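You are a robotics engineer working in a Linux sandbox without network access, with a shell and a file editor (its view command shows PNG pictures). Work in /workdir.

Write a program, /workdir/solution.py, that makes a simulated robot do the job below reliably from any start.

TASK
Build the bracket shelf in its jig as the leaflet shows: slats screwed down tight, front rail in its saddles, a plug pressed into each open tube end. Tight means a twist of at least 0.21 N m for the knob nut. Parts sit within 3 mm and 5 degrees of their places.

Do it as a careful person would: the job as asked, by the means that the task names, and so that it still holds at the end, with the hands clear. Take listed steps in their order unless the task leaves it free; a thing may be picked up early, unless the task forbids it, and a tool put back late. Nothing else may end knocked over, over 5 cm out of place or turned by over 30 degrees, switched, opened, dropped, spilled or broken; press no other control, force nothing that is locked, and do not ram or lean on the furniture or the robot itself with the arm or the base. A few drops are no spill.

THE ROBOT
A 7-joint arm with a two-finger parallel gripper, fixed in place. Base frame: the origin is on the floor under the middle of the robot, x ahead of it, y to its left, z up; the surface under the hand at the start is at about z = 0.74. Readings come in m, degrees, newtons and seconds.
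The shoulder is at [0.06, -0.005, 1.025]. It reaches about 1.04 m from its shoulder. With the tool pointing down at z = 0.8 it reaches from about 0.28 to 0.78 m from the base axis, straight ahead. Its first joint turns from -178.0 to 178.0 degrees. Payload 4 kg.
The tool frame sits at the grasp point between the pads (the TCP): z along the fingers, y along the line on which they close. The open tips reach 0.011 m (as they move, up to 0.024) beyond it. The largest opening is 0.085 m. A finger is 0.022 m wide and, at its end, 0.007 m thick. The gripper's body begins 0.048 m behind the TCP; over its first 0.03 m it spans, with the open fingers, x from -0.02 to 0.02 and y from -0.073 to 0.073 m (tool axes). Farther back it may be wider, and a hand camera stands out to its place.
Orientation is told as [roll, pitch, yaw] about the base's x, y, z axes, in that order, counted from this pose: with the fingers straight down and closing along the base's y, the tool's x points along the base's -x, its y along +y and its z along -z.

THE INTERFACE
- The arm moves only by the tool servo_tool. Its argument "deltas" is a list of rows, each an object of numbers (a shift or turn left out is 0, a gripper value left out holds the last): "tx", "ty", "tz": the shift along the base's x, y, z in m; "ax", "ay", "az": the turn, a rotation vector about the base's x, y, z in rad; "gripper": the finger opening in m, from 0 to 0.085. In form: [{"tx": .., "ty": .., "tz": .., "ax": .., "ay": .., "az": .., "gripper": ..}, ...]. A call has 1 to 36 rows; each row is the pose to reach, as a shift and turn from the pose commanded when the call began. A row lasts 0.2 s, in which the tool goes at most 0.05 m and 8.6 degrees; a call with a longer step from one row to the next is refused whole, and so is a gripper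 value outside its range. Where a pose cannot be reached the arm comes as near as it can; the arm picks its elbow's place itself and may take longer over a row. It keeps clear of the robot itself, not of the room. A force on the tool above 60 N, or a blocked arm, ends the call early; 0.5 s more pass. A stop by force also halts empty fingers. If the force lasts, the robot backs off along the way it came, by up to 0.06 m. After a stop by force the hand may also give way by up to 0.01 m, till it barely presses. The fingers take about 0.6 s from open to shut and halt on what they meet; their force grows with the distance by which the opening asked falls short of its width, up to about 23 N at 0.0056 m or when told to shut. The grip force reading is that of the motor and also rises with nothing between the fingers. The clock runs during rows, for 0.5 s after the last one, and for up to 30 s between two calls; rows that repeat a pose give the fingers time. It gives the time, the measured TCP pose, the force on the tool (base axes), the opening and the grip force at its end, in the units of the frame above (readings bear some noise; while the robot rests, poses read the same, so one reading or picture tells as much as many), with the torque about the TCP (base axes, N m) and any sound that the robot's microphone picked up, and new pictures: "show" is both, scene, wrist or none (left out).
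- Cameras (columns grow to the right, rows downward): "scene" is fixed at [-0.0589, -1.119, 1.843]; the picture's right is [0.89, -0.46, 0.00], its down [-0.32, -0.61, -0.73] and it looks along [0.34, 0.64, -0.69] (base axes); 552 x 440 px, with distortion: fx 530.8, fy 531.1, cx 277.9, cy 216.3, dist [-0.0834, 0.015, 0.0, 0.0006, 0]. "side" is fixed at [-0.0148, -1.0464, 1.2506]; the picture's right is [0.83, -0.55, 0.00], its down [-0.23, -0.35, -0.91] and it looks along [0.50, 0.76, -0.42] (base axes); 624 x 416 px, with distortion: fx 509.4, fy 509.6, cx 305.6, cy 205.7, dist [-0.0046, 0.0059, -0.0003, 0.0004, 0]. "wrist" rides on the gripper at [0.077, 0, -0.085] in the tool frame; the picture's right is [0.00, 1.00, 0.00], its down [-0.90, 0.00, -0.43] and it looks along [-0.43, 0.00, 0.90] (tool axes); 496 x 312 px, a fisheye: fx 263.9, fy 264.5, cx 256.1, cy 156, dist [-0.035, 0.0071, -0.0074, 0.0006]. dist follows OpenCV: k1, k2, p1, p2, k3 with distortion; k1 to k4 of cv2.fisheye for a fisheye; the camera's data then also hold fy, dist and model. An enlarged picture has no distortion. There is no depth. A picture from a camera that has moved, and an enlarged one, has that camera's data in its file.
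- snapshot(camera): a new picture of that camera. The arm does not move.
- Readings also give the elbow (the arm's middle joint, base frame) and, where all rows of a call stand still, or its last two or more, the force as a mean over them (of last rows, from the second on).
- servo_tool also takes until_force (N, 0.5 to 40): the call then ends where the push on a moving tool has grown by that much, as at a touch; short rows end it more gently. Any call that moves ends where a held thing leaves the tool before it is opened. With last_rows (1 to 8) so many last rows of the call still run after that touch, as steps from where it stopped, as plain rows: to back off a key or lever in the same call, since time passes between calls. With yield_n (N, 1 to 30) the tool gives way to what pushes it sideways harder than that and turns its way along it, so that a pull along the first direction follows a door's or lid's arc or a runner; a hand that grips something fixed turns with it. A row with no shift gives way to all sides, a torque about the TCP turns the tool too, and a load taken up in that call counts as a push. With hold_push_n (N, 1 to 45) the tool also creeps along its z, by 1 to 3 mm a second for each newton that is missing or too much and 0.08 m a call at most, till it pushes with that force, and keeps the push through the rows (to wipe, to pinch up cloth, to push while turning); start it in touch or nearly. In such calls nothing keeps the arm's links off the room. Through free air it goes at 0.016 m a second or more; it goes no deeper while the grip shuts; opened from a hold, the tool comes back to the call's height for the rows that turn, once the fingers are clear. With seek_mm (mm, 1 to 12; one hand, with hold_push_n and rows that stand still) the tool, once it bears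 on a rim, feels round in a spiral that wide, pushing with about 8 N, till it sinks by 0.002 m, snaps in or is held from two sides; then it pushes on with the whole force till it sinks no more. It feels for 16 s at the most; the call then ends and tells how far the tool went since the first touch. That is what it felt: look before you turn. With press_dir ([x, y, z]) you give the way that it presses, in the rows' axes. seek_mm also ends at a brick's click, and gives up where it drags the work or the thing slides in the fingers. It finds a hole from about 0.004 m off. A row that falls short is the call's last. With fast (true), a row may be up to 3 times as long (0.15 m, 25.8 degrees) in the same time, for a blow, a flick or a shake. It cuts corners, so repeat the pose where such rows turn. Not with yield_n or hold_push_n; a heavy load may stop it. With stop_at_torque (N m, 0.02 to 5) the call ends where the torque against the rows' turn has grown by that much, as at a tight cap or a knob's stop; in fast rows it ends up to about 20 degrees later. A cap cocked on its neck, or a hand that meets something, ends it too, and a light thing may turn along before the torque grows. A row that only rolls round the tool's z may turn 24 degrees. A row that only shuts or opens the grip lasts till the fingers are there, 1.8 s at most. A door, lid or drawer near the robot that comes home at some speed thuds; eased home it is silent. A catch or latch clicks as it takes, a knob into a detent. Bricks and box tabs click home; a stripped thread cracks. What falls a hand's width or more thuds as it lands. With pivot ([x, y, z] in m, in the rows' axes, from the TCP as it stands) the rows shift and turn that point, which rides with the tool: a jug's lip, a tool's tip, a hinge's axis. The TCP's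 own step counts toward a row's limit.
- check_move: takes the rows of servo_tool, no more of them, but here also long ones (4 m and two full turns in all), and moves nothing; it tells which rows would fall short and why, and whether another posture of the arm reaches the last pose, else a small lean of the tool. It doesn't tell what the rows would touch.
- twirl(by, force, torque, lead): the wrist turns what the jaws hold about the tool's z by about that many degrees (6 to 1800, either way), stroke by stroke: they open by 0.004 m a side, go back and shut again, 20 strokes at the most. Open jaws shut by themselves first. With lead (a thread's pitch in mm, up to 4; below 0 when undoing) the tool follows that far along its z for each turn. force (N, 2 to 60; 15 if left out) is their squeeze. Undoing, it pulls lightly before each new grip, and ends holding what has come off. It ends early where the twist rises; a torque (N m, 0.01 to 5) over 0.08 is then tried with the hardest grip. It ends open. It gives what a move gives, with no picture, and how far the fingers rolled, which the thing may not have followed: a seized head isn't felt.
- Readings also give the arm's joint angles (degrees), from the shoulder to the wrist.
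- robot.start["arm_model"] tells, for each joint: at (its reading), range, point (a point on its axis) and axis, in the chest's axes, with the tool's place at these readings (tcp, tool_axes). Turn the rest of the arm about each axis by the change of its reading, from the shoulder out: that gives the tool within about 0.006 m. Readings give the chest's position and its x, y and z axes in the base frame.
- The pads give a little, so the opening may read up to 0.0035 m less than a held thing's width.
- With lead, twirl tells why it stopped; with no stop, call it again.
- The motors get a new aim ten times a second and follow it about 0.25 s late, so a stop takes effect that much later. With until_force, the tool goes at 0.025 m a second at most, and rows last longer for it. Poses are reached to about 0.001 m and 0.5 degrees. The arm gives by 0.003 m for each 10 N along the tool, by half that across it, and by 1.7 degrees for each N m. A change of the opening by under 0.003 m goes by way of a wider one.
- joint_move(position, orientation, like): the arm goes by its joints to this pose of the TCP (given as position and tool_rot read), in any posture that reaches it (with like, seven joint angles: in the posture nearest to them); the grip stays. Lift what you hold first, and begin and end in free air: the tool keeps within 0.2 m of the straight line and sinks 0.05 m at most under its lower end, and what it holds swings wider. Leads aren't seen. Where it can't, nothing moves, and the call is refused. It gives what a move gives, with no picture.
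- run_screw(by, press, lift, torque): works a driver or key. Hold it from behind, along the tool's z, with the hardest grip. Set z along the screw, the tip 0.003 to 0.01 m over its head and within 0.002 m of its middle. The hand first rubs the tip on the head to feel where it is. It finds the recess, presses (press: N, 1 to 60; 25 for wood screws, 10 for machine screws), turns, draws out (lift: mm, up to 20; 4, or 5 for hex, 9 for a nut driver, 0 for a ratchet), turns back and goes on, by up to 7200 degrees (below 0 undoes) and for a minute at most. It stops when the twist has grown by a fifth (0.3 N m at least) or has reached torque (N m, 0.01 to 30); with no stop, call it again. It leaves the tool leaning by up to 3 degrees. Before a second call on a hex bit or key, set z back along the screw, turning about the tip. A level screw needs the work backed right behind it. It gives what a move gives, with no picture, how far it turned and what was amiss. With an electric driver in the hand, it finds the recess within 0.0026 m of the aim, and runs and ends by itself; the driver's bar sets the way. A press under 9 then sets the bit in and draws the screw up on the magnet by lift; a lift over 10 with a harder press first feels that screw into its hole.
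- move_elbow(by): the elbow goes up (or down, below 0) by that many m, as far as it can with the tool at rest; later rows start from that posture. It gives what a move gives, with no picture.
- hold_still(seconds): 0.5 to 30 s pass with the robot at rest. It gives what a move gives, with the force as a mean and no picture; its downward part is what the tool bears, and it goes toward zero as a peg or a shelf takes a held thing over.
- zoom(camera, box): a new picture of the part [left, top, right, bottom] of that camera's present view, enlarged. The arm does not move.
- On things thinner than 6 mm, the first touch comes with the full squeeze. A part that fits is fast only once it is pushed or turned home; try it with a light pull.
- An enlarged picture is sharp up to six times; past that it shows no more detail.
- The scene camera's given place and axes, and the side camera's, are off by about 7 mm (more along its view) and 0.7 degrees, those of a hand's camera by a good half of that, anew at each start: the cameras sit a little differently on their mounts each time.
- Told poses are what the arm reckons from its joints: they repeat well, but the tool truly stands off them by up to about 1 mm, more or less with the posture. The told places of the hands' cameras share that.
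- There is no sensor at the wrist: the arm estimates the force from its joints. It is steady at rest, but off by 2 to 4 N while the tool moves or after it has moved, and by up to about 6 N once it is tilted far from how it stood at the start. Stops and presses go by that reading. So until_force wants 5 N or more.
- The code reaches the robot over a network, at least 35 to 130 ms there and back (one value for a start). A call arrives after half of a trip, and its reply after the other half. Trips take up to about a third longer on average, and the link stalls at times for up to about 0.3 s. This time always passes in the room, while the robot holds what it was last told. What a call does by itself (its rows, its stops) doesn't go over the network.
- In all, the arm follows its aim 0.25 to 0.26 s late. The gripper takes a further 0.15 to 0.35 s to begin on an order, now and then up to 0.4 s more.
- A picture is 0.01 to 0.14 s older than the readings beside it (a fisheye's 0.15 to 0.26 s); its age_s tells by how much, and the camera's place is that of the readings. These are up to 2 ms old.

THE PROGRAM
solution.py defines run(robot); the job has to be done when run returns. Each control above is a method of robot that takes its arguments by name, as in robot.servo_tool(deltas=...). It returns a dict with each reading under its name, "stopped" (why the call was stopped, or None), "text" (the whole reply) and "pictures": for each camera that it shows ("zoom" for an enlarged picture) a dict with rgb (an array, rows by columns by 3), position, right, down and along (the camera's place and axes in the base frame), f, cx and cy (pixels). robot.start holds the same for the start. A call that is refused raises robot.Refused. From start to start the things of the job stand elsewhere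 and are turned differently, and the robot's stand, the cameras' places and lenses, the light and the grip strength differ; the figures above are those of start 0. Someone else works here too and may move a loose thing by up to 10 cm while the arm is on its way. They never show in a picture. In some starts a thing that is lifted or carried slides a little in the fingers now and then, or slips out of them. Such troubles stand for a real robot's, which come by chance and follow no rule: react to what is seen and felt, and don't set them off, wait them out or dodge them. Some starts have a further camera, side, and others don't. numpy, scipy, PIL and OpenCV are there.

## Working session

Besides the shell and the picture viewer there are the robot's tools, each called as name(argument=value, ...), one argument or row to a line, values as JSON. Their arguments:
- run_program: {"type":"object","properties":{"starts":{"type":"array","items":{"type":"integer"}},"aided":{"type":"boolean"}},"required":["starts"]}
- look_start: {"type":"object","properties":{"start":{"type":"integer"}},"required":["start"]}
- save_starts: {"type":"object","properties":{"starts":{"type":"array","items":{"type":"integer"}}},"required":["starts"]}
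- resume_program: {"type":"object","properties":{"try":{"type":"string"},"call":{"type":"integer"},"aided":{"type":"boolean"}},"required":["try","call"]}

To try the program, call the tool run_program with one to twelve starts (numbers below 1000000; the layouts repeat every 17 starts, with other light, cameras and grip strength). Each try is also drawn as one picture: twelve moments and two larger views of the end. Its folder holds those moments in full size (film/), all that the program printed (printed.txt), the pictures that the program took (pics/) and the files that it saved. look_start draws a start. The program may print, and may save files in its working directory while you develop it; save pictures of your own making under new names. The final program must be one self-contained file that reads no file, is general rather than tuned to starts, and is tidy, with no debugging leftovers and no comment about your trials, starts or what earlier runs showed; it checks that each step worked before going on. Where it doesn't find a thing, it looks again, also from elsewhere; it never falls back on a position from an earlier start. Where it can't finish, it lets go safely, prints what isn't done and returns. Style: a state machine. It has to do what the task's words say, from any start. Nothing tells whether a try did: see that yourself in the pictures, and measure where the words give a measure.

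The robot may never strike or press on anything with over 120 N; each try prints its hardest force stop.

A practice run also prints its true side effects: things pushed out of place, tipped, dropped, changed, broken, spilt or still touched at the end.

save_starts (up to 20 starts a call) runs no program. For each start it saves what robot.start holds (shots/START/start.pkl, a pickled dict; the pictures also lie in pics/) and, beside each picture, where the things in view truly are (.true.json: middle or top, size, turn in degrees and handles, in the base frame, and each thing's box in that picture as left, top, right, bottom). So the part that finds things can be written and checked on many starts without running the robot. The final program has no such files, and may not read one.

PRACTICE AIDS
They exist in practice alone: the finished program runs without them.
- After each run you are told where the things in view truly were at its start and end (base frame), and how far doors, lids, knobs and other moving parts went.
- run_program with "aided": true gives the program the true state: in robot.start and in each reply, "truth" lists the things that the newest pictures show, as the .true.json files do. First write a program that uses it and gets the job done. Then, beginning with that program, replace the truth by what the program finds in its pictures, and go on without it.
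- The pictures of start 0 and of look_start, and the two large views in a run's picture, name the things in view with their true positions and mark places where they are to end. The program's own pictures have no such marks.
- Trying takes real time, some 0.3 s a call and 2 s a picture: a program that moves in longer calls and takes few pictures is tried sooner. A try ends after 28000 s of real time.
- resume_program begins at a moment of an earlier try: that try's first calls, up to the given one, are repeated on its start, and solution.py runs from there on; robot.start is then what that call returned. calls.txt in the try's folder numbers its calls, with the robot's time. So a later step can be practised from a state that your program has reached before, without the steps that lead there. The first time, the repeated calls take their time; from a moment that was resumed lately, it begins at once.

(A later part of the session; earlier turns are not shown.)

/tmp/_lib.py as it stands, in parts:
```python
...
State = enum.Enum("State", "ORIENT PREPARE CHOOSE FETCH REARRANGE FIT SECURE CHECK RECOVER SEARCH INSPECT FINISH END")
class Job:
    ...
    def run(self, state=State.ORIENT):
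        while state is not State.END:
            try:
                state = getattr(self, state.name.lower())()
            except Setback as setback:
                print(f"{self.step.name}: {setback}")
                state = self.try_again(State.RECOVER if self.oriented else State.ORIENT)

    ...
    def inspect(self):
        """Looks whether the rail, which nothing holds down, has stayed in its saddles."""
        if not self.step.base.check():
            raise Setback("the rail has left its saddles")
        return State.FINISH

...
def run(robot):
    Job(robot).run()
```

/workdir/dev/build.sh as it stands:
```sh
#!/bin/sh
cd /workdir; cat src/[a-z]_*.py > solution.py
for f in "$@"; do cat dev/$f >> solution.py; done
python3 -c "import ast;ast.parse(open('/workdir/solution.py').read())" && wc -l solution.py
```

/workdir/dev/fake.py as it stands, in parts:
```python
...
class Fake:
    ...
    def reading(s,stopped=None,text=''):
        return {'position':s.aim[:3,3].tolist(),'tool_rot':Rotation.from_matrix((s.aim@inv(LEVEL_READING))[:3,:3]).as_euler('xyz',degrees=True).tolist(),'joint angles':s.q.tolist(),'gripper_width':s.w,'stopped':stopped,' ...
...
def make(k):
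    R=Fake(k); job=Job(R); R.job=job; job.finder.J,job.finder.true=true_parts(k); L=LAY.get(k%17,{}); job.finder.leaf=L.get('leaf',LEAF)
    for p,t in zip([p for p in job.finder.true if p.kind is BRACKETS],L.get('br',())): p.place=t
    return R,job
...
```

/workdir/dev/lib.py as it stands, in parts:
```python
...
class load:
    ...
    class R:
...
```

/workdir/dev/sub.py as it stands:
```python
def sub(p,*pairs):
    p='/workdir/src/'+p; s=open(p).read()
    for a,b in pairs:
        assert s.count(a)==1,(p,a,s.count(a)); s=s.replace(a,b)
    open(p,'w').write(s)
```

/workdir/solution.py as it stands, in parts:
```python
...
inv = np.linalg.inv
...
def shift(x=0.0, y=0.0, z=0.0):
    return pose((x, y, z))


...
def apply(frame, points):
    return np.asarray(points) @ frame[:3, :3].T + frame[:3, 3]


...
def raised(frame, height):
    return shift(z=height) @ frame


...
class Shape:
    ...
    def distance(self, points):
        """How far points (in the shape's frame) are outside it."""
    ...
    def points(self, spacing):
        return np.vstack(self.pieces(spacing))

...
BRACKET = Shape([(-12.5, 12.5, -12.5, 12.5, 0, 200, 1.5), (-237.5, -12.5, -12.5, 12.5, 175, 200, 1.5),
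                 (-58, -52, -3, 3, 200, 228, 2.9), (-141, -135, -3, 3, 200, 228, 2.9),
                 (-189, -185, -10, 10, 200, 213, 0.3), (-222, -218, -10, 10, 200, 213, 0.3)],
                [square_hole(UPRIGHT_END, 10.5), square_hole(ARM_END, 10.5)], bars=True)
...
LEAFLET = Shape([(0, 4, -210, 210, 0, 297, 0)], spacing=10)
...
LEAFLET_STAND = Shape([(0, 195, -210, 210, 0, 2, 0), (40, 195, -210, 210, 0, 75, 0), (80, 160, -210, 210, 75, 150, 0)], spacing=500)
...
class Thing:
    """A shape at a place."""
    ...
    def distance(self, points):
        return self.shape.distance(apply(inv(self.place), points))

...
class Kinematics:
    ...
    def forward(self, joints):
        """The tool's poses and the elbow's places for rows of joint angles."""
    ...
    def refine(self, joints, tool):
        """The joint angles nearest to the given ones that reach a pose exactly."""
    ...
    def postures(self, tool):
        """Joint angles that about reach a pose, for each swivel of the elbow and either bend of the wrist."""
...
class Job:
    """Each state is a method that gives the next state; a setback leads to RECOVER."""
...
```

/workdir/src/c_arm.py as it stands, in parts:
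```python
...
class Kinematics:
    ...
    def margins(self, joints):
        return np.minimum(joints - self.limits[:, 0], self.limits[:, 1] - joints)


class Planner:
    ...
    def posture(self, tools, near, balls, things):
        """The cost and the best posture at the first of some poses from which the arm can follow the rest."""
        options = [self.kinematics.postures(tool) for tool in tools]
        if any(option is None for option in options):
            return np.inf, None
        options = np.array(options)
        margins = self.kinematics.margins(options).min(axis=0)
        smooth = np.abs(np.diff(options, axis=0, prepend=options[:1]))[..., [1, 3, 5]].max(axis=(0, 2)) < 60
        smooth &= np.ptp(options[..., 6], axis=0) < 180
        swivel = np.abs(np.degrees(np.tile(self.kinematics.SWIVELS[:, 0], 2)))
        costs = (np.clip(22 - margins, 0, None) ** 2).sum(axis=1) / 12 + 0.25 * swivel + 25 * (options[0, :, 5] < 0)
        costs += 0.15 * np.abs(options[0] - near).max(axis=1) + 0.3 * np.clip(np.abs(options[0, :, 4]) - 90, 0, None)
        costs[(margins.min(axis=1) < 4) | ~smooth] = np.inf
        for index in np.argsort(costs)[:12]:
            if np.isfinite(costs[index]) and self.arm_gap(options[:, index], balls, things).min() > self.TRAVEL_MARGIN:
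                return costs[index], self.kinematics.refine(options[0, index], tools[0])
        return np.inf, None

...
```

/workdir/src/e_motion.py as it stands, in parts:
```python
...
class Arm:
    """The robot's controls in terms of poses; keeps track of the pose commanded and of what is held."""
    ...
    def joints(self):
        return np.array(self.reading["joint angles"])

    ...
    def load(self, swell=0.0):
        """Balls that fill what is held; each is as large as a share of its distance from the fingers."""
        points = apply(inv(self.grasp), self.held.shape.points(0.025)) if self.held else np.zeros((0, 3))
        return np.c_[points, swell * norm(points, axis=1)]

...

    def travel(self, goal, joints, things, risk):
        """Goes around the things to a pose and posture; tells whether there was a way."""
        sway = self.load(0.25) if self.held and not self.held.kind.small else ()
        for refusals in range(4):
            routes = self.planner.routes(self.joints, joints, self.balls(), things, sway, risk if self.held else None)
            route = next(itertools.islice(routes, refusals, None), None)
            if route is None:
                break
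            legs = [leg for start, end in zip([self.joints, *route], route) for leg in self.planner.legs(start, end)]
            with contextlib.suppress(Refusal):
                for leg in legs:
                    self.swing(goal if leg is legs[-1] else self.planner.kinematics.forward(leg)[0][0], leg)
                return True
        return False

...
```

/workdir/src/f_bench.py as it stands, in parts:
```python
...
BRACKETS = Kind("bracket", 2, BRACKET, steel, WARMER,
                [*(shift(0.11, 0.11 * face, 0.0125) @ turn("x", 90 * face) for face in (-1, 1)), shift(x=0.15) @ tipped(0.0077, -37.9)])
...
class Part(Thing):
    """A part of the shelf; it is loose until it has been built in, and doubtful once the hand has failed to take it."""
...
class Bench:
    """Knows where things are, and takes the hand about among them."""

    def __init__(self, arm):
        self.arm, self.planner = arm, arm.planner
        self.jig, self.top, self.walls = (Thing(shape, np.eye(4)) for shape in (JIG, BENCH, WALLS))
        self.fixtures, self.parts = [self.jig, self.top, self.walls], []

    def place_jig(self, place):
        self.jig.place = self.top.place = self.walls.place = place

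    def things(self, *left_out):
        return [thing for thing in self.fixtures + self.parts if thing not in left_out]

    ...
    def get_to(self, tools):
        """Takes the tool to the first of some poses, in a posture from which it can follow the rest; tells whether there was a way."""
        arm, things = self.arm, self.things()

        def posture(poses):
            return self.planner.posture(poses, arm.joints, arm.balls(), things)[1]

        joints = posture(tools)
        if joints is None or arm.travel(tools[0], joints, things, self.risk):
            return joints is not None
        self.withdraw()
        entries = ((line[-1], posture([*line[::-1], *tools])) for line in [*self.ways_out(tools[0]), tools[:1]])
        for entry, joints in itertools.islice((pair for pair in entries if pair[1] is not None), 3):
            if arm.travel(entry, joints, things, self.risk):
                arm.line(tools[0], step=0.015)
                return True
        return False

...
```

```bash
cd /workdir; cat > /tmp/e.py <<'EOF'
exec(open('/workdir/dev/sub.py').read())
sub('c_arm.py',('''        costs[(margins.min(axis=1) < 4) | ~smooth] = np.inf
''','''        costs += 4 * np.clip(self.FARTHEST_BACK - options[0, :, 1], 0, None)
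        costs[(margins.min(axis=1) < 4) | ~smooth] = np.inf
'''))
EOF
python3 /tmp/e.py; cat > dev/quick.py <<'EOF'
import sys; ARGS=sys.argv[1:]; sys.argv=sys.argv[:1]
exec(open('/workdir/dev/fake.py').read())
_tr=Arm.travel
def tr(s,goal,joints,things,risk):
    if joints[1]<-12 or abs(joints[0])>100: print('  posture',joints.round().tolist(),s.robot.job.step.name,inspect.stack()[3].function)
    r=_tr(s,goal,joints,things,None)
    if not r: print('  no route',s.robot.job.step.name,inspect.stack()[3].function)
    return r
Arm.travel=tr
for k in map(int,ARGS):
    t0=time.time(); R,job=make(k); job.run(); print('layout',k,'sim',round(R.t),'cpu',round(time.time()-t0),'hits',[w[:2] for w in R.worst if 'push_home' not in w[2]][:4],flush=True)
EOF
(timeout 550 python3 dev/quick.py 11 0 5 1 2 3 4 7 8 > /tmp/o1 2>&1 &  timeout 550 python3 dev/quick.py 6 15 9 10 12 13 14 16 > /tmp/o2 2>&1; wait); cat /tmp/o1 /tmp/o2 | grep -v "^   " | cut -c1-150 | head -70
```

```text
  posture [-133.0, 72.0, -50.0, 123.0, -53.0, 27.0, 156.0] left bracket close_ups
  no route left bracket stand_up
  posture [115.0, 45.0, 123.0, 129.0, -37.0, 81.0, -156.0] plug in the left arm carry
  posture [16.0, -20.0, 0.0, 115.0, 5.0, 70.0, -17.0] plug in the rail's right end glance
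layout 11 sim 657 cpu 39 hits []
  no route left bracket put_down
  posture [52.0, -19.0, 36.0, 136.0, 13.0, 60.0, 156.0] plug in the left arm carry
  posture [-32.0, -16.0, 0.0, 113.0, -9.0, 71.0, 34.0] plug in the rail's left end glance
  posture [-32.0, -16.0, 0.0, 113.0, -9.0, 71.0, 34.0] plug in the rail's left end glance
  posture [-32.0, -16.0, 0.0, 113.0, -9.0, 71.0, 34.0] plug in the rail's right end glance
  posture [-32.0, -16.0, 0.0, 113.0, -9.0, 71.0, 34.0] plug in the rail's right end glance
layout 0 sim 658 cpu 30 hits []
  no route left bracket stand_up
  posture [-107.0, 33.0, -120.0, 133.0, 31.0, 69.0, 151.0] plug in the right arm carry
  posture [131.0, 82.0, 72.0, 114.0, -3.0, 17.0, -93.0] front rail close_ups
  posture [16.0, -20.0, 0.0, 115.0, 5.0, 70.0, -17.0] front rail glance
  posture [16.0, -20.0, 0.0, 115.0, 5.0, 70.0, -17.0] plug in the rail's right end glance
layout 5 sim 677 cpu 42 hits []
  posture [-137.0, 57.0, 0.0, 107.0, 97.0, -72.0, -17.0] left bracket close_ups
  posture [-113.0, 70.0, -39.0, 67.0, -38.0, 101.0, 28.0] left bracket stand_up
  posture [-116.0, 72.0, -45.0, 66.0, -34.0, 99.0, 25.0] right bracket stand_up
  posture [-130.0, 46.0, -98.0, 113.0, 47.0, 80.0, 153.0] plug in the right arm carry
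layout 1 sim 694 cpu 38 hits []
  posture [-152.0, 60.0, -21.0, 104.0, -71.0, 57.0, 157.0] left bracket close_ups
  posture [-123.0, 75.0, -50.0, 63.0, -27.0, 105.0, 22.0] left bracket stand_up
  posture [-102.0, 66.0, -0.0, 28.0, 0.0, 86.0, -125.0] right bracket pick
  posture [-127.0, 82.0, -67.0, 63.0, -15.0, 101.0, 11.0] right bracket stand_up
  posture [-116.0, 72.0, 0.0, 45.0, -50.0, 81.0, 117.0] front right knob nut close_ups
layout 2 sim 758 cpu 44 hits []
  posture [-102.0, 59.0, -21.0, 86.0, -53.0, 97.0, 45.0] left bracket stand_up
  posture [-102.0, 59.0, -21.0, 86.0, -53.0, 97.0, 45.0] right bracket stand_up
layout 3 sim 647 cpu 33 hits []
  posture [-113.0, 70.0, -39.0, 66.0, -38.0, 101.0, 28.0] left bracket stand_up
  posture [-115.0, 72.0, -45.0, 66.0, -34.0, 99.0, 25.0] right bracket stand_up
layout 4 sim 586 cpu 21 hits []
  posture [-117.0, 79.0, -55.0, 54.0, -25.0, 105.0, 16.0] left bracket stand_up
  posture [-104.0, 64.0, -0.0, 33.0, -14.0, 76.0, 66.0] right bracket pick
  posture [-100.0, 48.0, -0.0, 79.0, -4.0, 38.0, 13.0] right bracket put_down
  posture [-140.0, 51.0, 0.0, 97.0, -75.0, 76.0, 147.0] right bracket close_ups
  posture [-115.0, 76.0, -44.0, 54.0, -34.0, 108.0, -159.0] right bracket stand_up
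  posture [-107.0, 20.0, -81.0, 119.0, 23.0, 60.0, 150.0] plug in the left arm carry
layout 7 sim 665 cpu 31 hits []
  posture [-123.0, 75.0, -50.0, 63.0, -27.0, 105.0, 22.0] left bracket stand_up
  posture [-112.0, 61.0, -0.0, 40.0, -15.0, 74.0, -105.0] right bracket pick
  posture [-135.0, 58.0, 0.0, 96.0, -81.0, 73.0, 153.0] right bracket close_ups
  posture [-121.0, 73.0, -44.0, 63.0, -31.0, 106.0, -155.0] right bracket stand_up
layout 8 sim 767 cpu 39 hits []
  posture [107.0, 37.0, 133.0, 135.0, -27.0, 74.0, -139.0] plug in the left arm carry
  posture [-18.0, -19.0, 0.0, 114.0, -5.0, 70.0, 19.0] plug in the rail's left end glance
layout 6 sim 585 cpu 23 hits []
  no route left bracket pick
  posture [105.0, 42.0, 114.0, 124.0, -39.0, 79.0, -156.0] plug in the left arm carry
  posture [12.0, -12.0, 0.0, 110.0, 4.0, 67.0, -13.0] front rail glance
  posture [12.0, -12.0, 0.0, 110.0, 4.0, 67.0, -13.0] plug in the rail's left end glance
  posture [12.0, -12.0, 0.0, 110.0, 4.0, 67.0, -13.0] plug in the rail's left end glance
  posture [12.0, -12.0, 0.0, 110.0, 4.0, 67.0, -13.0] plug in the rail's right end glance
  posture [12.0, -12.0, 0.0, 110.0, 4.0, 67.0, -13.0] plug in the rail's right end glance
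layout 15 sim 659 cpu 39 hits []
  posture [-113.0, 70.0, -39.0, 67.0, -38.0, 101.0, 28.0] left bracket stand_up
  posture [-115.0, 72.0, -45.0, 66.0, -34.0, 99.0, 25.0] right bracket stand_up
layout 9 sim 640 cpu 34 hits []
  no route left bracket put_down
  posture [-119.0, 68.0, -39.0, 75.0, -36.0, 100.0, -148.0] left bracket stand_up
  posture [-122.0, 70.0, -45.0, 75.0, -32.0, 98.0, 28.0] right bracket stand_up
layout 10 sim 646 cpu 39 hits []
  posture [-123.0, 75.0, -50.0, 63.0, -27.0, 105.0, 22.0] left bracket stand_up
  posture [-103.0, 62.0, -0.0, 36.0, 0.0, 82.0, -117.0] right bracket pick
  posture [-127.0, 82.0, -67.0, 63.0, -15.0, 101.0, 11.0] right bracket stand_up
layout 12 sim 615 cpu 29 hits []
  posture [-107.0, 56.0, -22.0, 94.0, -49.0, 96.0, -130.0] left bracket stand_up
```

```bash
cd /workdir; cat /tmp/o1 /tmp/o2 | grep -v "^   \|posture" | cut -c1-120; grep -c "" /tmp/o2; cat > /tmp/q2.py <<'EOF'
src=open('/workdir/dev/quick.py').read().replace("for k in map(int,ARGS):","_ld=Arm.load\nArm.load=lambda s,swell=0.0:_ld(s,0.0)\nfor k in map(int,ARGS):").replace("job.run()","job.steps=job.steps[:2]; job.inspect=lambda:State.END; job.run()")
exec(src)
EOF
(timeout 200 python3 /tmp/q2.py 11 5 > /tmp/o3 2>&1 & timeout 200 python3 /tmp/q2.py 15 > /tmp/o4 2>&1; wait); cat /tmp/o3 /tmp/o4 | grep -v "^   \|posture" | cut -c1-120
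```

```text
  no route left bracket stand_up
layout 11 sim 657 cpu 39 hits []
  no route left bracket put_down
layout 0 sim 658 cpu 30 hits []
  no route left bracket stand_up
layout 5 sim 677 cpu 42 hits []
layout 1 sim 694 cpu 38 hits []
layout 2 sim 758 cpu 44 hits []
layout 3 sim 647 cpu 33 hits []
layout 4 sim 586 cpu 21 hits []
layout 7 sim 665 cpu 31 hits []
layout 8 sim 767 cpu 39 hits []
layout 6 sim 585 cpu 23 hits []
  no route left bracket pick
layout 15 sim 659 cpu 39 hits []
layout 9 sim 640 cpu 34 hits []
  no route left bracket put_down
layout 10 sim 646 cpu 39 hits []
layout 12 sim 615 cpu 29 hits []
layout 13 sim 661 cpu 39 hits []
layout 14 sim 665 cpu 28 hits []
layout 16 sim 628 cpu 35 hits []
57
layout 11 sim 164 cpu 7 hits []
layout 5 sim 173 cpu 9 hits []
  no route left bracket pick
layout 15 sim 218 cpu 14 hits []
```

```bash
cd /workdir; cat > /tmp/e.py <<'EOF'
exec(open('/workdir/dev/sub.py').read())
sub('e_motion.py',('''    def travel(self, goal, joints, things, risk):
        """Goes around the things to a pose and posture; tells whether there was a way."""
        sway = self.load(0.25) if self.held and not self.held.kind.small else ()
''','''    def travel(self, goal, joints, things, risk, swell):
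        """Goes around the things to a pose and posture, with room for a long load to pivot; tells whether there was a way."""
        sway = self.load(swell) if self.held and not self.held.kind.small else ()
'''))
sub('f_bench.py',('''arm.travel(tools[0], joints, things, self.risk):''','''arm.travel(tools[0], joints, things, self.risk, self.SWELLS[0]):'''),
('''        for entry, joints in itertools.islice((pair for pair in entries if pair[1] is not None), 3):
            if arm.travel(entry, joints, things, self.risk):
''','''        reachable = itertools.islice((pair for pair in entries if pair[1] is not None), 3)
        for swell, (entry, joints) in itertools.product(self.SWELLS, reachable):
            if arm.travel(entry, joints, things, self.risk, swell):
'''),('''    """Knows where things are, and takes the hand about among them."""

''','''    """Knows where things are, and takes the hand about among them."""

    SWELLS = 0.25, 0.05     # the room for a long load to pivot, as a share of its lever: ample, and at a pinch

'''))
EOF
python3 /tmp/e.py; sed -i 's/def tr(s,goal,joints,things,risk):/def tr(s,goal,joints,things,risk,swell):/; s/_tr(s,goal,joints,things,None)/_tr(s,goal,joints,things,None,swell)/' dev/quick.py; dev/build.sh; awk 'length>140' solution.py
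cat > /tmp/r11.py <<'EOF'
import sys; sys.argv=sys.argv[:1]
exec(open('/workdir/dev/fake.py').read())
J,me,wood,fx,parts=pickle.load(open('/tmp/cal_054_start85.pkl','rb')); bp,hover,p2=pickle.load(open('/tmp/s85.pkl','rb'))
for seed in range(4):
    R=Fake(0); job=Job(R); R.job=job; b=job.bench; b.place_jig(J); b.planner.random=np.random.default_rng(seed); a=job.arm
    lf=[Thing(LEAFLET,fx[0]),Thing(LEAFLET_STAND,fx[1])]; b.fixtures+=lf
    st=job.steps[0]; st.part=Part(st.kind,st.seat); st.part.loose=False; b.parts.append(st.part)
    tool=hover@shift(z=0.1); up=raised(tool,0.05); P=R.K.postures(up); q=R.K.refine(P[np.abs(P-[-36,60,5,53,-28,70,137]).max(axis=1).argmin()],up)
    R.q,R.aim,R.w=q,up,0.025; a.reading=R.reading(); a.aim=up; a.held=Part(BRACKETS,bp); a.grasp=inv(bp)@tool
    G=[]; _sw=a.swing
    def sw(tool,joints):
        q=a.joints.copy(); _sw(tool,joints); T=R.K.forward(np.linspace(q,a.joints,30))[0]
        G.append(round(1000*min(l.distance(apply(t@inv(a.grasp),BRACKET.points(0.01))).min() for l in lf for t in T)))
    a.swing=sw; t0=time.time()
    print(b.get_to([raised(p2@a.grasp,0.05),p2@a.grasp]),G,round(time.time()-t0,1))
EOF
(timeout 200 python3 /tmp/r11.py > /tmp/o3 2>&1 & timeout 300 python3 dev/expo.py 11 > /tmp/o4 2>&1; wait); cat /tmp/o3 /tmp/o4 | grep -v "^   \|posture\|^(" | cut -c1-120
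```

```text
2204 solution.py
False [] 0.0
False [] 0.0
False [] 0.0
False [] 0.0
layout 11 sim 645 cpu 115 hits []
total [162.92   3.91]
```

```bash
cd /workdir && cp -r src old/src_12 && dev/build.sh && wc -l solution.py && python3 -c "import ast;ast.parse(open('solution.py').read())" && diff <(cat old/solution_054.py) solution.py | head -150
```

```text
2204 solution.py
2204 solution.py
434a435
>         costs += 4 * np.clip(self.FARTHEST_BACK - options[0, :, 1], 0, None)
448c449
<     def routes(self, start, goal, balls, things, risk):
---
>     def routes(self, start, goal, balls, things, sway, risk):
451c452,453
<         risk tells for places of the tool how bad it would be to lose hold there; each way is bent to keep that low.
---
>         sway holds the balls that a long load may fill if it pivots in the fingers. risk tells for places
>         of the tool how bad it would be to lose hold there; each way is bent to keep that low.
453,454c455,456
<         # The arm may begin inside the room that is kept clear, so that is judged apart from what is solid.
<         groups = [[thing for thing in things if (thing.shape is not UNSEEN) == solid] for solid in (True, False)]
---
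>         # The arm may begin inside the room that is kept clear, or too near for the sway, so these are judged apart.
>         solids, room = ([thing for thing in things if (thing.shape is not UNSEEN) == solid] for solid in (True, False))
458,459c460,461
<             return np.transpose([np.minimum(self.hand_gap(tools, balls, group), self.arm_gap(joints, balls, group))
<                                  for group in groups if group])
---
>             gaps = [np.minimum(self.hand_gap(tools, balls, group), self.arm_gap(joints, balls, group)) for group in (solids, room) if group]
>             return np.transpose(gaps + ([self.hand_gap(tools, sway, solids)] if len(sway) else []))
836a839,843
>     def load(self, swell=0.0):
>         """Balls that fill what is held; each is as large as a share of its distance from the fingers."""
>         points = apply(inv(self.grasp), self.held.shape.points(0.025)) if self.held else np.zeros((0, 3))
>         return np.c_[points, swell * norm(points, axis=1)]
> 
839,843c846
<         balls = hand_balls(self.opening if opening is None else opening)
<         if self.held is None:
<             return balls
<         load = apply(inv(self.grasp), self.held.shape.points(0.025))
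<         return np.vstack([balls, np.c_[load, np.zeros(len(load))]])
---
>         return np.vstack([hand_balls(self.opening if opening is None else opening), self.load()])
908,909c911,913
<     def travel(self, goal, joints, things, risk):
<         """Goes around the things to a pose and posture; tells whether there was a way."""
---
>     def travel(self, goal, joints, things, risk, swell):
>         """Goes around the things to a pose and posture, with room for a long load to pivot; tells whether there was a way."""
>         sway = self.load(swell) if self.held and not self.held.kind.small else ()
911c915
<             routes = self.planner.routes(self.joints, joints, self.balls(), things, risk if self.held else None)
---
>             routes = self.planner.routes(self.joints, joints, self.balls(), things, sway, risk if self.held else None)
1060a1065,1066
>     SWELLS = 0.25, 0.05     # the room for a long load to pivot, as a share of its lever: ample, and at a pinch
> 
1170c1176
<         if joints is None or arm.travel(tools[0], joints, things, self.risk):
---
>         if joints is None or arm.travel(tools[0], joints, things, self.risk, self.SWELLS[0]):
1174,1175c1180,1182
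<         for entry, joints in itertools.islice((pair for pair in entries if pair[1] is not None), 3):
<             if arm.travel(entry, joints, things, self.risk):
---
>         reachable = itertools.islice((pair for pair in entries if pair[1] is not None), 3)
>         for swell, (entry, joints) in itertools.product(self.SWELLS, reachable):
>             if arm.travel(entry, joints, things, self.risk, swell):
```

run_program(
  starts=[87,88,89,90],
)

```text
start 87: the program ran to its end; ended at 2149 s after 825 calls; force stops 0; side effects: none; picture: runs/058_start87/film.png
truly, at the start (base frame, m): shelf bracket middle [0.127, -0.634, 0.752], turned 135.0 degrees; shelf bracket middle [-0.008, -0.657, 0.752], turned -52.0 degrees; pine slat middle [0.417, -0.188, 0.747], turned -39.0 degrees; pine slat middle [0.55, -0.168, 0.747], turned -46.0 degrees; front rail middle [0.604, -0.084, 0.752], turned -44.0 degrees; knob nut middle [0.128, -0.343, 0.75], turned 138.0 degrees; knob nut middle [0.036, -0.435, 0.75], turned 53.0 degrees; knob nut middle [0.12, -0.284, 0.75], turned 131.0 degrees; knob nut middle [0.069, -0.729, 0.75], turned -127.0 degrees; tube plug middle [0.611, 0.062, 0.758], turned -135.0 degrees; tube plug middle [0.571, 0.023, 0.758], turned -135.0 degrees; tube plug middle [0.653, 0.02, 0.758], turned -135.0 degrees; tube plug middle [0.614, -0.02, 0.758], turned -135.0 degrees; tube plug middle [0.696, -0.023, 0.758], turned -135.0 degrees; tube plug middle [0.656, -0.062, 0.758], turned -135.0 degrees
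truly, at the end (base frame, m): shelf bracket middle [0.363, -0.281, 0.866], turned -135.0 degrees; shelf bracket middle [0.208, -0.437, 0.866], turned -135.0 degrees; pine slat middle [0.327, -0.399, 0.959], turned -134.0 degrees; pine slat middle [0.268, -0.34, 0.959], turned -135.0 degrees; front rail middle [0.221, -0.294, 0.964], turned -135.0 degrees; knob nut middle [0.345, -0.263, 0.977], turned 149.0 degrees; knob nut middle [0.403, -0.322, 0.977], turned 108.0 degrees; knob nut middle [0.249, -0.478, 0.977], turned 88.0 degrees; knob nut middle [0.19, -0.419, 0.977], turned -173.0 degrees; tube plug middle [0.288, -0.517, 0.951], turned 135.0 degrees; tube plug middle [0.442, -0.361, 0.951], turned 135.0 degrees; tube plug middle [0.121, -0.349, 0.939], turned -135.0 degrees; tube plug middle [0.276, -0.193, 0.939], turned 45.0 degrees; tube plug middle [0.124, -0.391, 0.964], turned 136.0 degrees; tube plug middle [0.318, -0.196, 0.964], turned -45.0 degrees
plug in the right arm: the plug slipped out of the fingers

start 88: the program ran to its end; ended at 2706 s after 1166 calls; force stops 0; side effects: none; picture: runs/058_start88/film.png
truly, at the start (base frame, m): shelf bracket middle [0.242, -0.547, 0.752], turned 134.0 degrees; shelf bracket middle [0.105, -0.592, 0.752], turned 28.0 degrees; pine slat middle [0.577, -0.14, 0.747], turned -48.0 degrees; pine slat middle [0.65, -0.09, 0.747], turned -47.0 degrees; front rail middle [0.798, -0.07, 0.752], turned -47.0 degrees; knob nut middle [0.18, -0.36, 0.75], turned -120.0 degrees; knob nut middle [0.161, -0.531, 0.75], turned -120.0 degrees; knob nut middle [0.256, -0.261, 0.75], turned -88.0 degrees; knob nut middle [0.156, -0.613, 0.75], turned -122.0 degrees; tube plug middle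 [0.752, 0.133, 0.758], turned -135.0 degrees; tube plug middle [0.713, 0.093, 0.758], turned -135.0 degrees; tube plug middle [0.795, 0.09, 0.758], turned -135.0 degrees; tube plug middle [0.755, 0.051, 0.758], turned -135.0 degrees; tube plug middle [0.837, 0.048, 0.758], turned -135.0 degrees; tube plug middle [0.798, 0.008, 0.758], turned -135.0 degrees
truly, at the end (base frame, m): shelf bracket middle [0.505, -0.211, 0.866], turned -135.0 degrees; shelf bracket middle [0.349, -0.366, 0.866], turned -135.0 degrees; pine slat middle [0.467, -0.328, 0.959], turned -135.0 degrees; pine slat middle [0.41, -0.27, 0.959], turned -135.0 degrees; front rail middle [0.362, -0.223, 0.964], turned -135.0 degrees; knob nut middle [0.39, -0.407, 0.977], turned -76.0 degrees; knob nut middle [0.487, -0.193, 0.977], turned -65.0 degrees; knob nut middle [0.546, -0.251, 0.977], turned -163.0 degrees; knob nut middle [0.331, -0.348, 0.977], turned -126.0 degrees; tube plug middle [0.417, -0.123, 0.939], turned 45.0 degrees; tube plug middle [0.585, -0.29, 0.951], turned -135.0 degrees; tube plug middle [0.459, -0.126, 0.964], turned -45.0 degrees; tube plug middle [0.428, -0.446, 0.951], turned 135.0 degrees; tube plug middle [0.265, -0.321, 0.964], turned 135.0 degrees; tube plug middle [0.262, -0.278, 0.939], turned 45.0 degrees
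left bracket: the bracket has shifted in the fingers
left bracket: the bracket has shifted in the fingers
left bracket: the bracket has shifted in the fingers
left bracket: the bracket has shifted in the fingers
plug in the rail's left end: the plug slipped out of the fingers

start 89: the program ran to its end; ended at 1695 s after 618 calls; force stops 0; side effects: none; picture: runs/058_start89/film.png
truly, at the start (base frame, m): shelf bracket middle [0.162, -0.613, 0.752], turned 140.0 degrees; shelf bracket middle [0.042, -0.637, 0.752], turned -50.0 degrees; pine slat middle [0.561, -0.266, 0.747], turned -41.0 degrees; pine slat middle [0.622, -0.208, 0.747], turned -44.0 degrees; front rail middle [0.704, -0.136, 0.752], turned -37.0 degrees; knob nut middle [0.119, -0.402, 0.75], turned -74.0 degrees; knob nut middle [0.138, -0.638, 0.75], turned -142.0 degrees; knob nut middle [0.031, -0.654, 0.75], turned -145.0 degrees; knob nut middle [0.096, -0.538, 0.75], turned -112.0 degrees; tube plug middle [0.682, 0.062, 0.758], turned -135.0 degrees; tube plug middle [0.642, 0.022, 0.758], turned -135.0 degrees; tube plug middle [0.724, 0.02, 0.758], turned -135.0 degrees; tube plug middle [0.684, -0.02, 0.758], turned -135.0 degrees; tube plug middle [0.766, -0.023, 0.758], turned -135.0 degrees; tube plug middle [0.727, -0.062, 0.758], turned -135.0 degrees
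truly, at the end (base frame, m): shelf bracket middle [0.434, -0.282, 0.866], turned -135.0 degrees; shelf bracket middle [0.279, -0.437, 0.866], turned -135.0 degrees; pine slat middle [0.397, -0.401, 0.959], turned -135.0 degrees; pine slat middle [0.339, -0.342, 0.959], turned -135.0 degrees; front rail middle [0.291, -0.294, 0.964], turned -135.0 degrees; knob nut middle [0.475, -0.323, 0.977], turned -9.0 degrees; knob nut middle [0.416, -0.264, 0.977], turned -139.0 degrees; knob nut middle [0.26, -0.419, 0.977], turned -136.0 degrees; knob nut middle [0.319, -0.478, 0.977], turned -102.0 degrees; tube plug middle [0.358, -0.517, 0.951], turned 135.0 degrees; tube plug middle [0.513, -0.362, 0.951], turned -135.0 degrees; tube plug middle [0.191, -0.35, 0.939], turned 45.0 degrees; tube plug middle [0.347, -0.194, 0.939], turned 45.0 degrees; tube plug middle [0.194, -0.392, 0.964], turned 135.0 degrees; tube plug middle [0.389, -0.197, 0.964], turned -45.0 degrees

start 90: the program ran to its end; ended at 2652 s after 1568 calls; force stops 0; side effects: none; picture: runs/058_start90/film.png
truly, at the start (base frame, m): shelf bracket middle [0.48, -0.255, 0.752], turned -175.0 degrees; shelf bracket middle [0.452, -0.386, 0.752], turned 70.0 degrees; pine slat middle [0.415, 0.273, 0.747], turned -1.0 degrees; pine slat middle [0.376, 0.362, 0.747], turned 1.0 degrees; front rail middle [0.463, 0.455, 0.752], turned 3.0 degrees; knob nut middle [0.243, -0.075, 0.75], turned 68.0 degrees; knob nut middle [0.468, -0.247, 0.75], turned -81.0 degrees; knob nut middle [0.387, -0.258, 0.75], turned -93.0 degrees; knob nut middle [0.27, -0.233, 0.75], turned 101.0 degrees; tube plug middle [0.338, 0.576, 0.758], turned -90.0 degrees; tube plug middle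 [0.338, 0.52, 0.758], turned -90.0 degrees; tube plug middle [0.398, 0.576, 0.758], turned -90.0 degrees; tube plug middle [0.398, 0.52, 0.758], turned -90.0 degrees; tube plug middle [0.458, 0.576, 0.758], turned -90.0 degrees; tube plug middle [0.458, 0.52, 0.758], turned -90.0 degrees
truly, at the end (base frame, m): shelf bracket middle [0.406, 0.158, 0.866], turned -90.0 degrees; shelf bracket middle [0.405, -0.062, 0.866], turned -90.0 degrees; pine slat middle [0.415, 0.273, 0.747], turned -1.0 degrees; pine slat middle [0.376, 0.362, 0.747], turned 1.0 degrees; front rail middle [0.463, 0.455, 0.752], turned 3.0 degrees; knob nut middle [0.442, -0.349, 0.75], turned 9.0 degrees; knob nut middle [0.468, -0.247, 0.75], turned -81.0 degrees; knob nut middle [0.387, -0.258, 0.75], turned -93.0 degrees; knob nut middle [0.27, -0.233, 0.75], turned 101.0 degrees; tube plug middle [0.282, 0.158, 0.939], turned 90.0 degrees; tube plug middle [0.518, 0.158, 0.951], turned -90.0 degrees; tube plug middle [0.398, 0.576, 0.758], turned -90.0 degrees; tube plug middle [0.517, -0.062, 0.951], turned -180.0 degrees; tube plug middle [0.458, 0.576, 0.758], turned -90.0 degrees; tube plug middle [0.643, 0.056, 0.752], turned -90.0 degrees
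plug in the right arm: there is no free way for the arm
plug in the right arm: there is no free way for the arm
plug in the right arm: there is no free way for the arm
plug in the right arm: there is no free way for the arm
plug in the right arm: there is no free way for the arm
plug in the right arm: there is no free way for the arm
plug in the right arm: there is no free way for the arm
plug in the right arm: there is no free way for the arm
plug in the right arm: the plug slipped out of the fingers
not done: plug in the right arm
not done: back slat
not done: front slat
not done: back left knob nut
not done: back right knob nut
not done: front left knob nut
not done: front right knob nut
not done: front rail
not done: plug in the rail's left end
not done: plug in the rail's right end
```

```bash
cd /workdir && ls runs/058_start90 && cut -c1-220 runs/058_start90/calls.txt | awk '{print}' | grep -n "" | sed -n '1,5p' && wc -l runs/058_start90/calls.txt && grep -n "joint_move\|Refused\|refused" runs/058_start90/calls.txt | cut -c1-260 | head -60
```

```text
calls.txt
film
film.png
pics
printed.txt
solution.py
1:1 0.1 s snapshot
2:2 3.0 s servo_tool
3:3 4.5 s joint_move
4:4 5.3 s servo_tool
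5:5 5.3 s snapshot
1354 runs/058_start90/calls.txt
3:3 4.5 s joint_move
6:6 8.8 s joint_move
7:7 11.9 s joint_move
10:10 14.9 s joint_move
13:13 17.9 s joint_move
16:16 20.6 s joint_move
19:19 24.7 s joint_move
22:22 28.7 s joint_move
25:25 31.5 s joint_move
28:28 34.8 s joint_move
32:32 56.3 s joint_move
33:33 59.0 s joint_move
34:34 60.4 s joint_move
41:41 70.5 s joint_move
42:42 72.3 s joint_move
43:43 73.7 s joint_move
48:48 83.4 s joint_move
51:51 88.8 s joint_move
52:52 93.2 s joint_move
55:55 96.2 s joint_move
56:56 98.3 s joint_move
60:60 106.4 s joint_move
61:61 110.1 s joint_move
69:69 127.4 s joint_move
70:70 129.6 s joint_move
80:80 141.4 s joint_move
81:81 143.4 s joint_move
82:82 145.4 s joint_move
83:83 146.4 s joint_move
90:90 157.6 s joint_move
91:91 159.1 s joint_move
92:92 160.5 s joint_move
104:104 174.2 s joint_move
105:105 177.0 s joint_move
112:112 195.8 s joint_move
113:113 198.3 s joint_move
114:114 201.1 s joint_move
115:115 203.8 s joint_move
116:116 206.6 s joint_move
125:125 218.0 s joint_move
126:126 220.1 s joint_move
146:146 243.7 s joint_move
147:147 246.2 s joint_move
154:154 257.6 s joint_move
155:155 260.6 s joint_move
156:156 261.8 s joint_move
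170:170 276.5 s joint_move
177:177 286.6 s joint_move
178:178 288.5 s joint_move
179:179 289.8 s joint_move
192:192 305.2 s joint_move
193:193 309.5 s joint_move
200:200 322.2 s joint_move
201:201 323.9 s joint_move
202:202 325.4 s joint_move
203:203 328.2 s joint_move
209:209 337.7 s joint_move
210:210 339.3 s joint_move
217:217 358.0 s joint_move
218:218 361.6 s joint_move
```

```bash
cd /workdir && ls src && sed -n 375,530p solution.py
```

```text
a_geometry.py
b_shapes.py
c_arm.py
d_vision.py
e_motion.py
f_bench.py
g_hand.py
h_steps.py
i_machine.py
                  bend * np.arccos(np.clip(wrist[:, 2, 2], -1, 1)),
                  -np.arctan2(bend * wrist[:, 2, 1], -bend * wrist[:, 2, 0])] for bend in (1, -1)]))

    def margins(self, joints):
        return np.minimum(joints - self.limits[:, 0], self.limits[:, 1] - joints)


class Planner:
    """Chooses postures and ways that keep the arm and what it holds clear of the things about it."""

    TRAVEL_MARGIN, FAR = 0.02, 0.06
    FARTHEST_BACK = -16     # of the second joint: a pole stands behind the shoulder

    def __init__(self, start):
        self.kinematics = Kinematics(start)
        self.body = Thing(Shape([(-50, 50, -50, 50, -290, 60, 0), (-220, 110, -140, 140, -400, -270, 0)], spacing=500),
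                          pose(self.kinematics.shoulder))
        self.random = np.random.default_rng(0)

    @staticmethod
    def gaps(centres, radii, things):
        """For each row of balls, how near they come to the things, up to what counts as far."""
        gap, reach = np.full(len(centres), Planner.FAR), Planner.FAR + np.max(radii)
        lows, highs = centres.min(axis=1) - reach, centres.max(axis=1) + reach
        for thing in things:
            near = ((highs > thing.corners.min(axis=0)) & (lows < thing.corners.max(axis=0))).all(axis=1)
            if near.any():
                gap[near] = np.minimum(gap[near], (thing.distance(centres[near]) - radii).min(axis=1))
        return gap

    def hand_gap(self, tools, balls, things):
        """For each pose of the tool, how near the balls that ride with it come to the things."""
        tools = np.asarray(tools)
        centres = balls[:, :3] @ tools[:, :3, :3].transpose(0, 2, 1) + tools[:, None, :3, 3]
        return self.gaps(centres, balls[:, 3], [*things, self.body])

    def arm_gap(self, joints, balls, things):
        """For each posture, how near the arm's links come to the things, or the hand to the upper arm."""
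        tools, elbows = self.kinematics.forward(joints)
        shoulder, wrists = self.kinematics.shoulder, tools[:, :3, 3] - HAND * tools[:, :3, 2]
        share = np.linspace(0, 1, 9)[:, None]
        fore = elbows[:, None] + share * (wrists - elbows)[:, None]
        upper = shoulder + share * (elbows - shoulder)[:, None]
        riding = balls[balls[:, 2] > -0.2][::3]
        centres = riding[:, :3] @ tools[:, :3, :3].transpose(0, 2, 1) + tools[:, None, :3, 3]
        own = (norm(centres[:, :, None] - upper[:, None], axis=3).min(axis=2) - riding[:, 3] - 0.05).min(axis=1)
        return np.minimum(self.gaps(np.hstack([fore, upper]), 0.052, things), own)

    def posture(self, tools, near, balls, things):
        """The cost and the best posture at the first of some poses from which the arm can follow the rest."""
        options = [self.kinematics.postures(tool) for tool in tools]
        if any(option is None for option in options):
            return np.inf, None
        options = np.array(options)
        margins = self.kinematics.margins(options).min(axis=0)
        smooth = np.abs(np.diff(options, axis=0, prepend=options[:1]))[..., [1, 3, 5]].max(axis=(0, 2)) < 60
        smooth &= np.ptp(options[..., 6], axis=0) < 180
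        swivel = np.abs(np.degrees(np.tile(self.kinematics.SWIVELS[:, 0], 2)))
        costs = (np.clip(22 - margins, 0, None) ** 2).sum(axis=1) / 12 + 0.25 * swivel + 25 * (options[0, :, 5] < 0)
        costs += 0.15 * np.abs(options[0] - near).max(axis=1) + 0.3 * np.clip(np.abs(options[0, :, 4]) - 90, 0, None)
        costs += 4 * np.clip(self.FARTHEST_BACK - options[0, :, 1], 0, None)
        costs[(margins.min(axis=1) < 4) | ~smooth] = np.inf
        for index in np.argsort(costs)[:12]:
            if np.isfinite(costs[index]) and self.arm_gap(options[:, index], balls, things).min() > self.TRAVEL_MARGIN:
                return costs[index], self.kinematics.refine(options[0, index], tools[0])
        return np.inf, None

    def can_follow(self, joints, tools, balls, things):
        """Whether the arm can follow some poses from a posture without changing it much."""
        path = np.array(list(itertools.accumulate(tools, self.kinematics.refine, initial=joints)))
        gaps = self.arm_gap(path, balls, things)
        return (all(self.kinematics.postures(tool) is not None for tool in tools) and self.kinematics.margins(path[-1]).min() > 0
                and gaps.min() > min(gaps[0] - MM, self.TRAVEL_MARGIN))

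    def routes(self, start, goal, balls, things, sway, risk):
        """Free ways between two postures, as postures to pass on straight lines of the joints.

        sway holds the balls that a long load may fill if it pivots in the fingers. risk tells for places
        of the tool how bad it would be to lose hold there; each way is bent to keep that low.
        """
        # The arm may begin inside the room that is kept clear, or too near for the sway, so these are judged apart.
        solids, room = ([thing for thing in things if (thing.shape is not UNSEEN) == solid] for solid in (True, False))

        def gap(joints):
            tools, _ = self.kinematics.forward(joints)
            gaps = [np.minimum(self.hand_gap(tools, balls, group), self.arm_gap(joints, balls, group)) for group in (solids, room) if group]
            return np.transpose(gaps + ([self.hand_gap(tools, sway, solids)] if len(sway) else []))

        start_gap, goal_gap = gap([start, goal])

        def free(first, second):
            line = np.linspace(first, second, int(np.abs(second - first).max() / 2) + 3)
            allowed = np.minimum(start_gap - 0.003 + 0.001 * np.abs(line - start).max(axis=1, keepdims=True),
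                                 goal_gap - 0.003 + 0.001 * np.abs(line - goal).max(axis=1, keepdims=True))
            needed = np.minimum(allowed, self.TRAVEL_MARGIN)
            return all((gap(line[part]) >= needed[part]).all() for part in (slice(2, None, 6), slice(None)))

        def usable(vias):
            path = [start, *vias, goal]
            return (all(self.kinematics.margins(via).min() > 3 and via[1] > self.FARTHEST_BACK for via in vias)
                    and all(map(free, path, path[1:])))

        def exposure(vias):
            path = np.array([start, *vias, goal])
            places = self.kinematics.forward(np.linspace(path[:-1], path[1:], 8).reshape(-1, 7))[0][:, :3, 3]
            return risk(places).reshape(8, -1).mean(axis=0) @ (np.abs(np.diff(path, axis=0)).max(axis=1) + 15)

        for vias in filter(usable, self._detours(start, goal)):
            least = exposure(vias) if risk else 0
            for spread in np.geomspace(15, 2, 400 if risk else 0):
                path = [start, *vias, goal]
                if len(vias) < 3 and self.random.random() < (0.2 if vias else 1):
                    index = self.random.integers(1, len(path))
                    path.insert(index, path[index - 1] + self.random.uniform(0.2, 0.8) * (path[index] - path[index - 1]))
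                index = self.random.integers(1, len(path) - 1)
                path[index] = path[index] + self.random.normal(0, spread, 7) * (self.random.random(7) < 0.5)
                if exposure(path[1:-1]) < least and usable(path[1:-1]):
                    vias, least = path[1:-1], exposure(path[1:-1])
            yield [*vias, goal]

    def legs(self, start, end):
        """The ends of pieces of a straight line of the joints, each so short that the tool goes nearly straight."""
        places = self.kinematics.forward(np.linspace(start, end, 9))[0][:, :3, 3]
        bulge = norm(places - np.linspace(places[0], places[-1], 9), axis=1).max()
        sag = places[[0, -1], 2].min() - places[:, 2].min()
        if np.abs(end - start).max() < 75 and bulge < 0.12 and sag < 0.03:
            return [end]
        return self.legs(start, (start + end) / 2) + self.legs((start + end) / 2, end)

    def _detours(self, start, goal):
        """Postures to try on the way: none, then with the arm raised ever higher, then at random."""
        raising = np.array([0, -1, 0, 0, 0, 0, 0])
        yield []
        for height in (8, 16, 26, 38):
            yield [(start + goal) / 2 + height * raising]
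            yield [start + height * raising, goal + height * raising]
        for spread in np.linspace(5, 40, 300):
            yield [start + self.random.uniform(low, high, 7) * (goal - start) + self.random.normal(0.5 * spread * raising, spread / 2)
                   for low, high in ((0, 0.5), (0.5, 1))]


# ---------------------------------------------------------------- seeing

OPPONENTS = np.array([[1 / 3, 1 / 3, 1 / 3], [1.5, -1.5, 0], [0, 1.5, -1.5]], np.float32)
BRIGHTER, WARMER, LESS_RED = np.array([1, 0, 0.0]), np.array([0, 0.7, 0.7]), np.array([0.3, -0.9, 0.3])


class View:
    """A picture with the place of its camera, and the hand that shows in it."""

    def __init__(self, picture, camera, hand=None):
        self.picture, self.camera, self.hand = picture, camera, hand
        self.rgb = cv2.GaussianBlur(picture["rgb"].astype(np.float32), (0, 0), 0.7)
        self.colours = self.rgb @ OPPONENTS.T
        self.focal = np.array([picture["f"], picture.get("fy", picture["f"])])
```

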